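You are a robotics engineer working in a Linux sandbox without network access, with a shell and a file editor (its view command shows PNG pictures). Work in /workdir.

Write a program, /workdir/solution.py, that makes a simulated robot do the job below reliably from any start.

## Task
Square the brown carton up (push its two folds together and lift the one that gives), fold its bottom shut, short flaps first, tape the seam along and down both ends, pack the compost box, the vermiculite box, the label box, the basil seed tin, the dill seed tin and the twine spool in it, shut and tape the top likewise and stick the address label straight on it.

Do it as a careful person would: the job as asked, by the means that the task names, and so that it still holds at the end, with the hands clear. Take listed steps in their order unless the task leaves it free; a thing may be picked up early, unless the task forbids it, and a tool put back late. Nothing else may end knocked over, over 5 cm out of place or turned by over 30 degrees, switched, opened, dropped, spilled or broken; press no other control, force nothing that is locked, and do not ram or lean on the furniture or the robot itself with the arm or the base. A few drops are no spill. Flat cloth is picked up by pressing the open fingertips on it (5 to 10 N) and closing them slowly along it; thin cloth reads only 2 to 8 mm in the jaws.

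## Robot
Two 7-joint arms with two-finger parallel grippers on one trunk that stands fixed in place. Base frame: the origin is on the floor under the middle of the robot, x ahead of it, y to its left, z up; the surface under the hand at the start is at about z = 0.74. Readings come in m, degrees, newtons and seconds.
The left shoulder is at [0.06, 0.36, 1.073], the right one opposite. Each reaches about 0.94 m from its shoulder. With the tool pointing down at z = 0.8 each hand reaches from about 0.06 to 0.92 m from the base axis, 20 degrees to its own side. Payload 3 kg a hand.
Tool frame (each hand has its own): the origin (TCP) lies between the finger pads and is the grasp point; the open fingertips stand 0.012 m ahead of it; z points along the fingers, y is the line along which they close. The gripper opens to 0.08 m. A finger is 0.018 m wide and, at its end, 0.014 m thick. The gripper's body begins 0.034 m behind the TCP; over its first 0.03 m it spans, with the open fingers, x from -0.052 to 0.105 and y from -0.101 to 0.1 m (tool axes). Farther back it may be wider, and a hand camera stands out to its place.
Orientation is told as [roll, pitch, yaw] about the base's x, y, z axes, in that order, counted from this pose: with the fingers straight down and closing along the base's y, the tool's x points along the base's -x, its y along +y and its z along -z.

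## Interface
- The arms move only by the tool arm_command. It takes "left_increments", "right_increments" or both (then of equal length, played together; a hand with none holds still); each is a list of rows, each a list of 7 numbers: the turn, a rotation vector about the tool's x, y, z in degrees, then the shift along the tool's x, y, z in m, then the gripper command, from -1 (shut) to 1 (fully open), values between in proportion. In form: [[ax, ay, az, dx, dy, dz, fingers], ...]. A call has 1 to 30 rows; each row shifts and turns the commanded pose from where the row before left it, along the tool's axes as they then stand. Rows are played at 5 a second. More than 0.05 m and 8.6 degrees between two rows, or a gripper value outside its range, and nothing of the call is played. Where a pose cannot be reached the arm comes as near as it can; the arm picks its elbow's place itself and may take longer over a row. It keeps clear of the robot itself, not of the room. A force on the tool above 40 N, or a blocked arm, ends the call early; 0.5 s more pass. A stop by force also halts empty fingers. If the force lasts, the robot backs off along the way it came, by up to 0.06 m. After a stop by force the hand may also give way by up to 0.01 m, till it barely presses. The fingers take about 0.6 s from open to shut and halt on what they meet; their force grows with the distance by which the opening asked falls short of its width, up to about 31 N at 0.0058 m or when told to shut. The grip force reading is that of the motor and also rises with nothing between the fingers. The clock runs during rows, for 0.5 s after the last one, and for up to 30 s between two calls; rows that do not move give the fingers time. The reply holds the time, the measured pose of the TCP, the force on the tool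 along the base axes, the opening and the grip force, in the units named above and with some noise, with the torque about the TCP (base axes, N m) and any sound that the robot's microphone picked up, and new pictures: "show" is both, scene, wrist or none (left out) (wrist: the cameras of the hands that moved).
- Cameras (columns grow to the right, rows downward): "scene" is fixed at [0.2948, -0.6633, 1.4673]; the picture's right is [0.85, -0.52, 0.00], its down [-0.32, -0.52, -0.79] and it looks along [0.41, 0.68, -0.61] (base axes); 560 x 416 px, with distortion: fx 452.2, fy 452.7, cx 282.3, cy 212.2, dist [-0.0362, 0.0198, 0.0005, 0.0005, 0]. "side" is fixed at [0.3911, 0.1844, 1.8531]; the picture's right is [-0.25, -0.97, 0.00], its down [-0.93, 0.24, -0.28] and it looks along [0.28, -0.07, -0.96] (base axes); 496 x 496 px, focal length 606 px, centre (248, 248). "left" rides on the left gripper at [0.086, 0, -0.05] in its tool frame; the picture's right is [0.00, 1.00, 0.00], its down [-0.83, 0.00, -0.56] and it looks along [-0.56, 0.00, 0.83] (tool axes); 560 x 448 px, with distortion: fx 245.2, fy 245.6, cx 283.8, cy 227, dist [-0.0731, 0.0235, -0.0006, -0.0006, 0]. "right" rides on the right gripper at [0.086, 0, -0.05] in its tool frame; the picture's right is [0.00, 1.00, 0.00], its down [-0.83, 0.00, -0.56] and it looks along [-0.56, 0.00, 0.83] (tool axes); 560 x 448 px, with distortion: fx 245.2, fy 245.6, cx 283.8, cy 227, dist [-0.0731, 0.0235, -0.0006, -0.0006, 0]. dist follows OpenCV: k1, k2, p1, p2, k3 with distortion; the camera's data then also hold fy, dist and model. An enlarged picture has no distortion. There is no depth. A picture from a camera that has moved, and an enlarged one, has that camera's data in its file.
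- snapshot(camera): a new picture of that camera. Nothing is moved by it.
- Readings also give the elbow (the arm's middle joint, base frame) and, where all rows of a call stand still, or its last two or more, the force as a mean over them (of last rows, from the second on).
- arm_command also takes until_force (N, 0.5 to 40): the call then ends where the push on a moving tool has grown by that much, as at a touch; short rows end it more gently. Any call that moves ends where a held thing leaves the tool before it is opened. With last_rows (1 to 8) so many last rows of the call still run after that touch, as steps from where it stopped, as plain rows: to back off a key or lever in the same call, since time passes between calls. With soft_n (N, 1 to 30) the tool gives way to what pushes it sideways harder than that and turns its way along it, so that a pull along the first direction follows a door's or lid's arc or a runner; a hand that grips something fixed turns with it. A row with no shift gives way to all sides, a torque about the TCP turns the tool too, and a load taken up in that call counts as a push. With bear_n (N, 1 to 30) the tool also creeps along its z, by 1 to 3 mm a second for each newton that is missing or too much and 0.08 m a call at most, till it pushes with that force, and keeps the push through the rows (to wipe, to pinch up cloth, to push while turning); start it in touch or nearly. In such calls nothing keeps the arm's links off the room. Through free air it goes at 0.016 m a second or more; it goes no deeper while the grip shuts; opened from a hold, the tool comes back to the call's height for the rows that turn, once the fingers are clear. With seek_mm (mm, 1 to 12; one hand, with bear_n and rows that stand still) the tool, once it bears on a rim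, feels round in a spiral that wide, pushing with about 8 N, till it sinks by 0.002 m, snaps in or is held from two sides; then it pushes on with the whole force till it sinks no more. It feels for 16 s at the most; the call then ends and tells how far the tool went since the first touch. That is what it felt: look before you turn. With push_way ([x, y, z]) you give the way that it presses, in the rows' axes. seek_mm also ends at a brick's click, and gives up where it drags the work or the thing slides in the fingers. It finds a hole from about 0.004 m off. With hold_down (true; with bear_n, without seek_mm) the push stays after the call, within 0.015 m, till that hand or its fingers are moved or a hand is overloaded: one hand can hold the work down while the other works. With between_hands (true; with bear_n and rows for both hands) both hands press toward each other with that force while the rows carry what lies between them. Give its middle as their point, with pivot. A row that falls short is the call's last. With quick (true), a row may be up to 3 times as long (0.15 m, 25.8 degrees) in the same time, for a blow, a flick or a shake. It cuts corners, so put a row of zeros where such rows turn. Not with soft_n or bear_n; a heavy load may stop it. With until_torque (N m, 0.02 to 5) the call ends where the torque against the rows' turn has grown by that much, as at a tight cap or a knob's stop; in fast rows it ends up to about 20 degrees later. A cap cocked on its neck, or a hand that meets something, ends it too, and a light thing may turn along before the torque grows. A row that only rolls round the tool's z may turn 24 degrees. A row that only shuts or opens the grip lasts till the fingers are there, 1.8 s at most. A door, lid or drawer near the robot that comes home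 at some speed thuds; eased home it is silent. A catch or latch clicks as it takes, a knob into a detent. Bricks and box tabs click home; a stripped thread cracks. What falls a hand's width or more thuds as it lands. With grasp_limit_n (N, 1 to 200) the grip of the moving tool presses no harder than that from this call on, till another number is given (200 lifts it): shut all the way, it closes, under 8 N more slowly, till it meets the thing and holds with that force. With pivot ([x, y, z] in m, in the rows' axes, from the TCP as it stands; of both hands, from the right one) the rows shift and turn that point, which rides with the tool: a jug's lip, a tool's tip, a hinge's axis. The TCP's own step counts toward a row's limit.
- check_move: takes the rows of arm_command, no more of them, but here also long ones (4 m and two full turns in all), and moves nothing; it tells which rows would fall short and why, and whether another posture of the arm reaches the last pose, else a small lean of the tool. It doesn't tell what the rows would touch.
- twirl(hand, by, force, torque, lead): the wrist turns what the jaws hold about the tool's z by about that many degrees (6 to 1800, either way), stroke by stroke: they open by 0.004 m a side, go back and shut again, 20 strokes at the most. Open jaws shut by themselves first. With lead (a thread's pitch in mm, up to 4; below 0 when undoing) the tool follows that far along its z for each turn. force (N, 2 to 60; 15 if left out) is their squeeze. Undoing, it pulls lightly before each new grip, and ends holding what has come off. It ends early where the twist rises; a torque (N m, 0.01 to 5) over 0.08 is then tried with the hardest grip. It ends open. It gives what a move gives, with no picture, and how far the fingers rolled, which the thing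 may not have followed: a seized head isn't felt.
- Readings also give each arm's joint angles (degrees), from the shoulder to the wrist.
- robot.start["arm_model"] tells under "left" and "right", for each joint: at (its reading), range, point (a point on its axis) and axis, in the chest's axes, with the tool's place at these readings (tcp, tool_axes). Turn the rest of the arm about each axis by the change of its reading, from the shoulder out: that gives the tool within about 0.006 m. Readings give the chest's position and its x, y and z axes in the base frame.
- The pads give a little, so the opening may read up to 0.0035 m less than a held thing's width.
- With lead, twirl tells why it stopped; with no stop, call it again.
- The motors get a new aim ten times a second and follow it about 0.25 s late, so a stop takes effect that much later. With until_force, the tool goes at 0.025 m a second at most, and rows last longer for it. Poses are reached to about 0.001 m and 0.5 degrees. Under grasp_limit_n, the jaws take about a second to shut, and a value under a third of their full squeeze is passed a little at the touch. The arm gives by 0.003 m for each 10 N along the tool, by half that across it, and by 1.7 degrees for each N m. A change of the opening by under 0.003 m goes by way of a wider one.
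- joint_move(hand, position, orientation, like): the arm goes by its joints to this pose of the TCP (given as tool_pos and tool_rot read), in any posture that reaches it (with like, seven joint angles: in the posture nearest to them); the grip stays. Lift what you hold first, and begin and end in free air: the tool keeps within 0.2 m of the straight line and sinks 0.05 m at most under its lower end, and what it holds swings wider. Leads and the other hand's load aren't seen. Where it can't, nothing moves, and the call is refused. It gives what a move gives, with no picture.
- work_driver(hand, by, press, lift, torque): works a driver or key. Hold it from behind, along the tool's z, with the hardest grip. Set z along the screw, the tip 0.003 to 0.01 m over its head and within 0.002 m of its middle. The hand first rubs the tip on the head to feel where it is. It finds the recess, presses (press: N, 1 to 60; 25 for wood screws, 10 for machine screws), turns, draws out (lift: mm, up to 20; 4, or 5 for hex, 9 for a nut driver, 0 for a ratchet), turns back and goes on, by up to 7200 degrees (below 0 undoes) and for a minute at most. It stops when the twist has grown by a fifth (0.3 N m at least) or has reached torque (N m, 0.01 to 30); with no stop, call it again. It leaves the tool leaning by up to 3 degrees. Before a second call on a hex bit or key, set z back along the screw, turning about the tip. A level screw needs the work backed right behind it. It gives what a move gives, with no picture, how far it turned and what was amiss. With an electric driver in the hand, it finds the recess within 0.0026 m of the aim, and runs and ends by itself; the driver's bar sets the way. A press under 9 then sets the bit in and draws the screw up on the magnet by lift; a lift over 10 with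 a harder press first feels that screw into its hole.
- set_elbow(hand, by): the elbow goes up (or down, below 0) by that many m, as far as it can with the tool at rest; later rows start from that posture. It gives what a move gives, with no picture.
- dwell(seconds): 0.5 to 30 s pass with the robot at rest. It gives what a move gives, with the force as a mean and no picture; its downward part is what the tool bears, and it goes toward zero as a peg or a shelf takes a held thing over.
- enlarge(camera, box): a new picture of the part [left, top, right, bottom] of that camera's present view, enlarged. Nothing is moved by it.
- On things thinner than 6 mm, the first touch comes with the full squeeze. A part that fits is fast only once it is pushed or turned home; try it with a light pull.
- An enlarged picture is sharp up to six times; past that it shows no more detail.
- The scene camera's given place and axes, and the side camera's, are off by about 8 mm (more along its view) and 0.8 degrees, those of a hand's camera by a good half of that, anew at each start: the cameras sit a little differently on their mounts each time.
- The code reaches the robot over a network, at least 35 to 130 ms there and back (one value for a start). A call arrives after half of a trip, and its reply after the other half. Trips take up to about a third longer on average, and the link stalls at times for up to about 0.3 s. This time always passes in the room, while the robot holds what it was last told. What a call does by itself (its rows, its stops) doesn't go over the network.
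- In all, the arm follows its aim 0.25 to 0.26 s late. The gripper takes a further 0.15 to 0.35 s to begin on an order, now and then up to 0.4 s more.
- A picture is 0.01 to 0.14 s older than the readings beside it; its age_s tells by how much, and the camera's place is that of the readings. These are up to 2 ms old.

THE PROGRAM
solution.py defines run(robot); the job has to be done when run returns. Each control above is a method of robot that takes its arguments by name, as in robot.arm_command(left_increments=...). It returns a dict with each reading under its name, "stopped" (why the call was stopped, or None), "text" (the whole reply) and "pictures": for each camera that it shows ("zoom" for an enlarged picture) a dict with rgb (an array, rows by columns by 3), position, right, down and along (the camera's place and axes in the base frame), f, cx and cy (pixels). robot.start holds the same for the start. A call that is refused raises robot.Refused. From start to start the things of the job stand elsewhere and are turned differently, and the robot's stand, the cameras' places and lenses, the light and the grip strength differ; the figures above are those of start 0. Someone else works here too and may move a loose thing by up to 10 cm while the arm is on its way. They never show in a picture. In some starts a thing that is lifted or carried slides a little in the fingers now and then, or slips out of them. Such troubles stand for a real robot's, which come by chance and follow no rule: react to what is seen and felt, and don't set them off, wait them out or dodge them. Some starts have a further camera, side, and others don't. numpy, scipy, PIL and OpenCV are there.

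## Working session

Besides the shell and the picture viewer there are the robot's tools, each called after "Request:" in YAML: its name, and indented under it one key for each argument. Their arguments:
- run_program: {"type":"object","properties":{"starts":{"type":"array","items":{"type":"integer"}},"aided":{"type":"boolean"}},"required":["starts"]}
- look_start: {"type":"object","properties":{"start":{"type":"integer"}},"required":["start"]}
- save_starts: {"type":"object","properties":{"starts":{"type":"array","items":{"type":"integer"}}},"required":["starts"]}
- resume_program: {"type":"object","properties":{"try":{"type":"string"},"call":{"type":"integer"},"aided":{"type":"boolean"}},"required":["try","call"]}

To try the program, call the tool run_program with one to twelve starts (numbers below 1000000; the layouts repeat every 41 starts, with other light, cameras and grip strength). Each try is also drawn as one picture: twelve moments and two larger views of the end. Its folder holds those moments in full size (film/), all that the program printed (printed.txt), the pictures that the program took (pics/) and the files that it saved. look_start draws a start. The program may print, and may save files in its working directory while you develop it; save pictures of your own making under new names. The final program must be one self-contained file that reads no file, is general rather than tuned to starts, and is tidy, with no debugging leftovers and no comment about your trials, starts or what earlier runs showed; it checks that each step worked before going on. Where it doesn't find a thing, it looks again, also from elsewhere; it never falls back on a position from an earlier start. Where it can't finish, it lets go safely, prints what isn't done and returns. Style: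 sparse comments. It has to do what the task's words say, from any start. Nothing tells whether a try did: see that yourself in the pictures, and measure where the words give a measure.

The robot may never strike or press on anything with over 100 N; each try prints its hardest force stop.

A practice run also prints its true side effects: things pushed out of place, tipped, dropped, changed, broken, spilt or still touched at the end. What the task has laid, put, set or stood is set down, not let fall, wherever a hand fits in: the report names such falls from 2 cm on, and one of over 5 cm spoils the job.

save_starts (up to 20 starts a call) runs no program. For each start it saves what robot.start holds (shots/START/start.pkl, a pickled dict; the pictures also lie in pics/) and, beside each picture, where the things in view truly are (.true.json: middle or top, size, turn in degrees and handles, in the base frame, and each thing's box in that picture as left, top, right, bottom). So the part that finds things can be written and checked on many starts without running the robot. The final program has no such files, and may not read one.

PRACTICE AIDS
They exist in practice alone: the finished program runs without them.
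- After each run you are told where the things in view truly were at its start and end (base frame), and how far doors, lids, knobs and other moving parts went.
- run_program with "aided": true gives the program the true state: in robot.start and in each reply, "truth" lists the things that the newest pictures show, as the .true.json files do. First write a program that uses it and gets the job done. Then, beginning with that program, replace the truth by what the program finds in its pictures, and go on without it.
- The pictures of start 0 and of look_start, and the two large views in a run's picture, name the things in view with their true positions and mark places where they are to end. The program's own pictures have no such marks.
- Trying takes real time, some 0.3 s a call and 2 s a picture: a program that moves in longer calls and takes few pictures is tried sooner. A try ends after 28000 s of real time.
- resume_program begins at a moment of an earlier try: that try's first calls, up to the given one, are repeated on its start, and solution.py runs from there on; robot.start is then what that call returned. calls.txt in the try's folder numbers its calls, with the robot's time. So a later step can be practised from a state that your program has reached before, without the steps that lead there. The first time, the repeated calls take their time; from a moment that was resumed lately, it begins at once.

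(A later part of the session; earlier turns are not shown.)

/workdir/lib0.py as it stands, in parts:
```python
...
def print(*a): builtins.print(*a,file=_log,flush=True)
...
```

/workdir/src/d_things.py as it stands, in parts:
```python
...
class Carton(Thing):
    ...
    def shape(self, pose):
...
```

View /workdir/tmp/a.png

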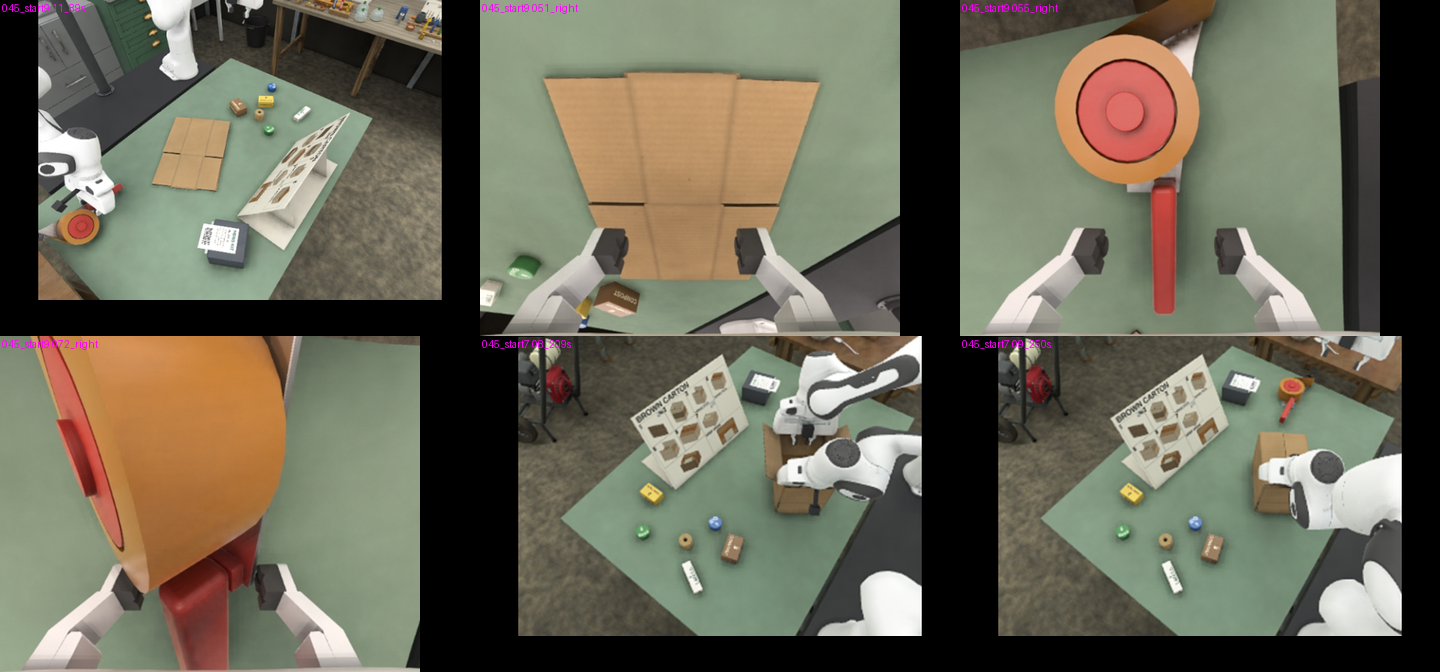

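```bash
cd /workdir; ls runs/045_start9 runs/045_start9/film; python3 - <<'E'
import cv2,glob,numpy as np
im=cv2.imread('/workdir/runs/045_start9/film.png'); print(im.shape)
h=im.shape[0]; cv2.imwrite('/workdir/tmp/a.png',im[int(h*.55):])
E
```

```text
runs/045_start9:
calls.txt
film
film.png
layout.pkl
log.txt
pics
pics.pkl
printed.txt
solution.py
state0.pkl
state1.pkl

runs/045_start9/film:
00_0s.png
01_5s.png
02_23s.png
03_29s.png
04_36s.png
05_43s.png
06_54s.png
07_61s.png
08_66s.png
09_74s.png
10_85s.png
11_89s.png
(1000, 1280, 3)
```

View /workdir/tmp/a.png

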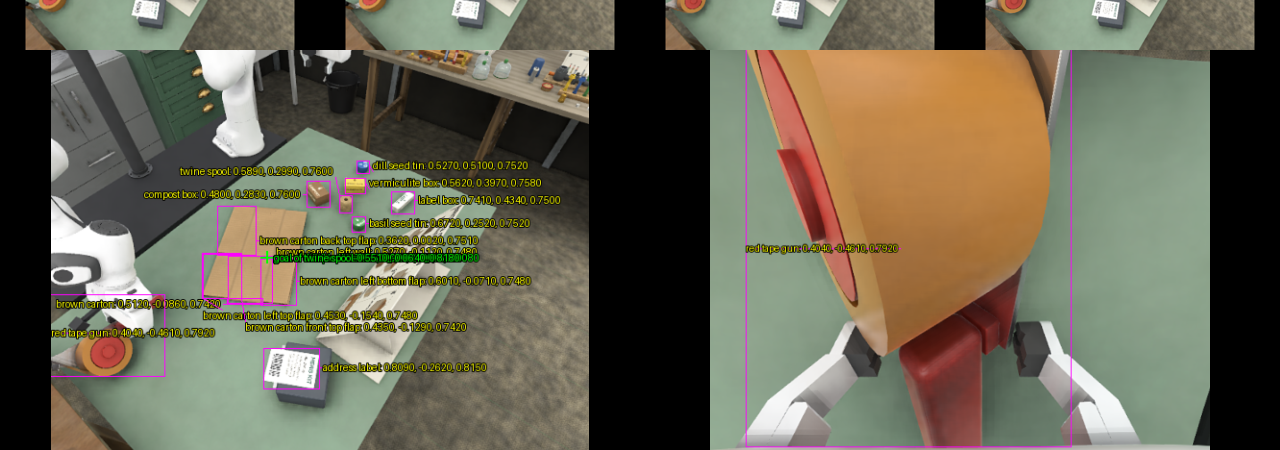

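```bash
cd /workdir; wc -l src/*.py; ls runs | tail -20
```

```text
   71 src/a_geom.py
  266 src/b_arm.py
  324 src/c_see.py
  117 src/d_things.py
  124 src/e_plan.py
  726 src/f_job.py
   78 src/z_dev.py
 1706 total
042_start2
042_start3
042_start4
042_start5
042_start6
042_start7
042_start8
042_start9
043_start0
043_start2
043_start3
043_start5
044_start0
044_start5
044_start6
044_start9
045_start0
045_start5
045_start7
045_start9
```

```bash
cd /workdir; cat src/a_geom.py src/b_arm.py
```

```text
"""Squares, folds, tapes, packs and labels the brown carton."""
import itertools
import math
from collections import namedtuple

import cv2
import numpy as np
from scipy.ndimage import map_coordinates
from scipy.spatial import ConvexHull
from scipy.spatial.transform import Rotation

X, Y, Z = np.eye(3)
HANDS = ('left', 'right')
SIDE = {'left': 1, 'right': -1}
OTHER = {'left': 'right', 'right': 'left'}
TABLE = 0.74


class Failed(Exception):
    pass


def vec(*a):
    return np.array(a, float)


def unit(v):
    v = np.asarray(v, float)
    return v / (np.linalg.norm(v, axis=-1, keepdims=True) + 1e-12)


def dist(a, b=0):
    return float(np.linalg.norm(np.asarray(a) - b))


def cos(a):
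    return math.cos(math.radians(a))


def sin(a):
    return math.sin(math.radians(a))


def heading(a):
    return vec(cos(a), sin(a), 0)


def bearing(v):
    return math.degrees(math.atan2(v[1], v[0]))


def wrap(a, period=360):
    return (a + period / 2) % period - period / 2


def level(p, z):
    return vec(p[0], p[1], z)


def turn(axis, a):
    return Rotation.from_rotvec(unit(axis) * math.radians(a)).as_matrix()


def angle_about(a, b, axis):
    return np.degrees(np.arctan2((np.cross(a, b) * axis).sum(-1), (a * b).sum(-1)))


def frame(z, x):
    z = unit(z)
    x = unit(x - z * (x @ z))
    return np.column_stack([x, np.cross(z, x), z])


# ---------------------------------------------------------------- the arms

DOWN = np.diag([-1.0, 1.0, -1.0])
SHOULDER = {h: vec(0.06, 0.36 * SIDE[h], 1.073) for h in HANDS}
JOINT_MIN = vec(-164, -99, -164, 6, -164, -33, -209)
JOINT_MAX = vec(164, 99, 164, 174, 164, 179, 119)
CAMERA = vec(0.086, 0, -0.05)
CAMERA_AXES = vec((0, -0.827, -0.5623), (1, 0, 0), (0, -0.5623, 0.827))
TIP = 0.012
OPEN, SHUT = 0.08, 0.0


def leaning(out, angle):
    """Fingers down, the hand leaning toward out, its camera on that side."""
    return frame(-Z * cos(angle) - out * sin(angle), out)


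def inner_tip_at(point, R, gap=None):
    return point - R @ vec(-0.009, 0, TIP), R, gap


def outer_tip_at(point, R, gap=None):
    return point - R @ vec(0.009, 0, TIP), R, gap


def shifted(pose, by):
    return (pose[0] + by, *pose[1:])


def looking(eye, target, right):
    along = unit(target - eye)
    right = unit(right - along * (right @ along))
    u, _, v = np.linalg.svd(np.column_stack([right, np.cross(along, right), along]) @ CAMERA_AXES.T)
    return eye - u @ v @ CAMERA, u @ v


def postures(hand, p, R):
    """Joint angles that reach a pose, one set for each step of the last joint, with their margins to the limits."""
    m = -SIDE[hand]
    q7 = np.arange(-205, 118, 3.0)
    c, s = np.cos(np.radians(m * q7))[:, None], np.sin(np.radians(m * q7))[:, None]
    x, y, z = R.T
    axis6, offset6 = s * x + c * y, s * y - c * x
    wrist = p - 0.207 * z - 0.088 * offset6 - SHOULDER[hand]
    d, e = np.linalg.norm(wrist, axis=-1), unit(wrist)
    upper, fore = math.hypot(0.316, 0.0825), math.hypot(0.384, 0.0825)
    found = []
    with np.errstate(invalid='ignore'):
        at_wrist = np.arccos((fore ** 2 + d * d - upper ** 2) / (2 * fore * d)) + math.atan(0.0825 / 0.384)
        at_shoulder = np.arccos((upper ** 2 + d * d - fore ** 2) / (2 * upper * d)) + math.atan(0.0825 / 0.316)
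        ez, ex = e @ z, (e * offset6).sum(-1)
        for branch in (1, -1):
            bend = (np.arctan2(ex, ez) + branch * np.arccos(np.cos(at_wrist) / np.hypot(ez, ex)))[:, None]
            axis5 = np.cos(bend) * z + np.sin(bend) * offset6
            up = -unit(axis5 - e * (axis5 * e).sum(-1, keepdims=True))
            axis3 = np.cos(at_shoulder)[:, None] * e + np.sin(at_shoulder)[:, None] * up
            axis4 = np.cross(up, e)
            q1, q2 = np.degrees(np.arctan2(axis3[:, 1], axis3[:, 0])), np.degrees(np.arccos(axis3[:, 2]))
            q3, q6 = angle_about(unit(np.cross(Z, axis3)), axis4, axis3), angle_about(axis5, z, axis6)
            rest = [angle_about(axis3, axis5, axis4), m * angle_about(axis4, axis6, axis5), (q6 + 90) % 360 - 90, q7]
            found += [np.stack([m * q1, q2, m * q3, *rest], -1),
                      np.stack([m * (q1 % 360 - 180), -q2, m * (q3 % 360 - 180), *rest], -1)]
    q = np.vstack(found)
    q = q[~np.isnan(q).any(1)]
    margin = np.minimum(q - JOINT_MIN, JOINT_MAX - q)
    margin[:, 3] = np.minimum(margin[:, 3] * 1.5, q[:, 3] - 35)
    margin = margin.min(1)
    return q[margin > 0], margin[margin > 0]


def natural(hand, p, R):
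    """The least twisted posture at a pose, and its margin."""
    q, margin = postures(hand, p, R)
    if not len(q):
        return None, -1
    i = np.argmin((20 / (margin + 2)) ** 2 + (q[:, 2] / 60) ** 2 + (q[:, 4] / 60) ** 2)
    return q[i], margin[i]


def between(poses, step=0.03, sweep=6):
    out = [poses[0][:2]]
    for (p, R, *_), (q, Q, *_) in zip(poses, poses[1:]):
        spin = Rotation.from_matrix(Q @ R.T).as_rotvec()
        n = max(1, math.ceil(max(dist(p, q) / step, math.degrees(dist(spin)) / sweep) - 1e-6))
        out += [(p + (q - p) * t, Rotation.from_rotvec(spin * t).as_matrix() @ R) for t in np.arange(1, n + 1) / n]
    return out


def route(hand, start, approach, work, wrist=None):
    """A smooth chain of postures through both lists of poses that keeps off the limits during the work."""
    before, cost, history = np.array([start], float), np.zeros(1), []
    for k, (p, R) in enumerate(approach + work):
        q, margin = postures(hand, p, R)
        if not len(q):
            raise Failed(f'the {hand} arm cannot reach there')
        jump = np.abs(q[:, None] - before).max(-1)
        total = cost + (jump / 15) ** 2 + (jump / 25) ** 6
        cost = total.min(1) + (20 / (margin + 2)) ** 2 * (0.3 if k < len(approach) else 3)
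        if wrist is not None and k >= len(approach):
            cost += ((q[:, 4] - wrist) / 25) ** 2 + (wrist == 0) * (q[:, 2] / 25) ** 2
        history.append((q, total.argmin(1)))
        before = q
    i, chain = cost.argmin(), []
    for q, back in history[::-1]:
        chain.insert(0, q[i])
        i = back[i]
    return chain


def swing(hand, start, roll, goal):
    """Poses on a straight way to the goal that wind the last joint the way it can go; also its end angle."""
    (p0, R0), (p, R) = start[:2], goal[:2]
    axis = np.cross(R0[:, 2], R[:, 2])
    tip = math.degrees(math.atan2(dist(axis), R0[:, 2] @ R[:, 2]))
    twist = angle_about(turn(axis, tip) @ R0[:, 0], R[:, 0], R[:, 2])
    posture = natural(hand, p, R)[0]
    if posture is not None:
        twist += 360 * round(((roll - posture[6]) * SIDE[hand] - twist) / 360)
    n = max(1, math.ceil(max(dist(p, p0) / 0.045, math.hypot(twist, tip) / 7.9)))
    way = [(p0 + (p - p0) * t, turn(axis, tip * t) @ R0 @ turn(Z, twist * t)) for t in np.arange(1, n + 1) / n]
    way[0] += tuple(goal[2:])
    return way, roll - twist * SIDE[hand]


class Arms:
    """Moves the hands through poses (place, axes and, if it is to change, the opening) in the base frame."""

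    def __init__(self, robot):
        self.robot, self.last = robot, robot.start
        self.mount = {h: np.zeros(9) for h in HANDS}
        self.opening = {h: OPEN for h in HANDS}
        self.aim = {}
        self.heard = ''
        for hand in HANDS:
            self.resync(hand)

    def place(self, hand):
        return vec(*self.last[hand + '_tool_pos']) - self.mount[hand][6:]

    def axes(self, hand):
        return Rotation.from_euler('xyz', self.last[hand + '_tool_rot'], degrees=True).as_matrix() @ DOWN

    def force(self, hand):
        return vec(*self.last[hand + '_contact_force'])

    def gap(self, hand):
        return self.last[hand + '_finger_gap']

    def joints(self, hand):
        return vec(*self.last[hand + '_joint angles'])

    def resync(self, hand):
        R = self.axes(hand)
        push = R.T @ self.force(hand)
        give = R @ (push * (0.00015, 0.00015, 0.0003)) if dist(push) > 2.5 else 0
        self.aim[hand] = (self.place(hand) - give, R)

    def by(self, hand, *shifts):
        return [shifted(self.aim[hand], s) for s in shifts]

    def rows(self, hand, goal, n):
        p, R = self.aim[hand]
        if len(goal) > 2 and goal[2] is not None:
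            self.opening[hand] = goal[2]
        spin = Rotation.from_matrix(R.T @ goal[1]).as_rotvec() / n
        out = []
        for _ in range(n):
            out.append([*np.degrees(spin), *(R.T @ (goal[0] - p) / n), min(1, self.opening[hand] / 0.04 - 1)])
            R = R @ Rotation.from_rotvec(spin).as_matrix()
        self.aim[hand] = goal[:2]
        return [[float(x) for x in row] for row in out]

    def go(self, ways, step=0.046, sweep=8.1, hold=0, **options):
        """Plays the hands' lists of poses side by side; tells whether an asked-for touch ended it."""
        rows = {h: [] for h in ways}
        for i in range(max(map(len, ways.values()))):
            goals = {h: way[min(i, len(way) - 1)] for h, way in ways.items()}
            n = max(len(between([self.aim[h], goal], step, sweep)) - 1 for h, goal in goals.items())
            for h, goal in goals.items():
                rows[h] += self.rows(h, goal, n)
        for h in ways:
            rows[h] += [[0.0] * 6 + rows[h][-1][6:]] * hold
        self.heard, stopped = '', None
        for i in range(0, max(map(len, rows.values())), 30):
            self.last = self.robot.arm_command(**{h + '_increments': r[i:i + 30] for h, r in rows.items()}, **options)
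            self.heard += self.last['text']
            stopped = self.last['stopped']
            if stopped:
                break
        for h in ways:
            if stopped or 'bear_n' in options or dist(self.place(h), self.aim[h][0]) > 0.004 + 0.0004 * dist(self.force(h)):
                self.resync(h)
        if stopped and 'as was asked' not in stopped:
            raise Failed(stopped.split(';')[0])
        return bool(stopped)

    def move(self, hand, *poses, **options):
        return self.go({hand: list(poses)}, **options)

    def shift(self, hand, *shifts, **options):
        return self.go({hand: self.by(hand, *shifts)}, **options)

    def grip(self, hand, opening, hold=4):
        self.move(hand, (*self.aim[hand], opening), hold=hold)

    def press(self, hand, pose, force, hold, **options):
        """Goes to the pose while bearing straight down with the force."""
        self.move(hand, pose, hold=hold, bear_n=force, push_way=(self.aim[hand][1].T @ -Z).tolist(), **options)

    def wait(self, seconds):
        self.last = self.robot.dwell(seconds=seconds)

    def arrived(self, hand, pose):
        return (dist(self.place(hand), pose[0]) < 0.008
                and Rotation.from_matrix(self.axes(hand).T @ pose[1]).magnitude() < 0.06)

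    def steer(self, hand, way, work=(), wrist=None):
        """Follows the way by short joint moves, ending in a posture that suits the work."""
        approach = [self.aim[hand]] * 5 + between([self.aim[hand]] + way)
        chain = route(hand, self.joints(hand), approach, between(way[-1:] + list(work)), wrist)
        for k, (p, R) in enumerate(approach):
            if k == len(approach) - 1 or np.abs(chain[k + 1] - self.joints(hand)).max() > 40:
                angles = Rotation.from_matrix(R @ DOWN.T).as_euler('xyz', degrees=True)
                try:
                    self.last = self.robot.joint_move(hand=hand, position=(p + self.mount[hand][6:]).tolist(),
                                                      orientation=angles.tolist(), like=chain[k].tolist())
                except self.robot.Refused:
                    continue
                if self.last['stopped']:
                    break
        self.resync(hand)
        if not self.arrived(hand, way[-1]):
            raise Failed(f'the {hand} arm did not get into its posture')
        self.aim[hand] = way[-1][:2]

    def fly(self, ways, hold=0):
        """Moves through free air, by the joints where the arm does not get there by itself."""
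        rows = {}
        for h, way in ways.items():
            rows[h], roll = [self.aim[h]], self.joints(h)[6]
            for goal in way:
                leg, roll = swing(h, rows[h][-1], roll, goal)
                rows[h] += leg
        self.go({h: r[1:] for h, r in rows.items()}, hold=hold)
        for h, way in ways.items():
            if not self.arrived(h, way[-1]):
                self.steer(h, way[-1:], wrist=0)

    def travel(self, goals, height, hold=0):
        """Flies to the goals, crossing the table at the given height."""
        def aloft(hand, p):
            out = level(p - SHOULDER[hand], 0)
            return p if p[2] >= height else level(SHOULDER[hand] + unit(out) * np.clip(dist(out), 0.36, 0.64), height)

        ways = {}
        for h, goal in goals.items():
            p, R = self.aim[h]
            ways[h] = [(p + min(0.06, max(0, height - p[2])) * Z, R), (aloft(h, p), R)] if p[2] < height - 0.01 else []
            ways[h] += [(aloft(h, goal[0]), *goal[1:]), goal] if goal[0][2] < height else [goal]
        self.fly(ways, hold)

    def untwist(self, hand):
        if np.abs(self.joints(hand)[[2, 4]]).max() > 45:
            self.steer(hand, [self.aim[hand]], [self.aim[hand]] * 3, wrist=0)
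```

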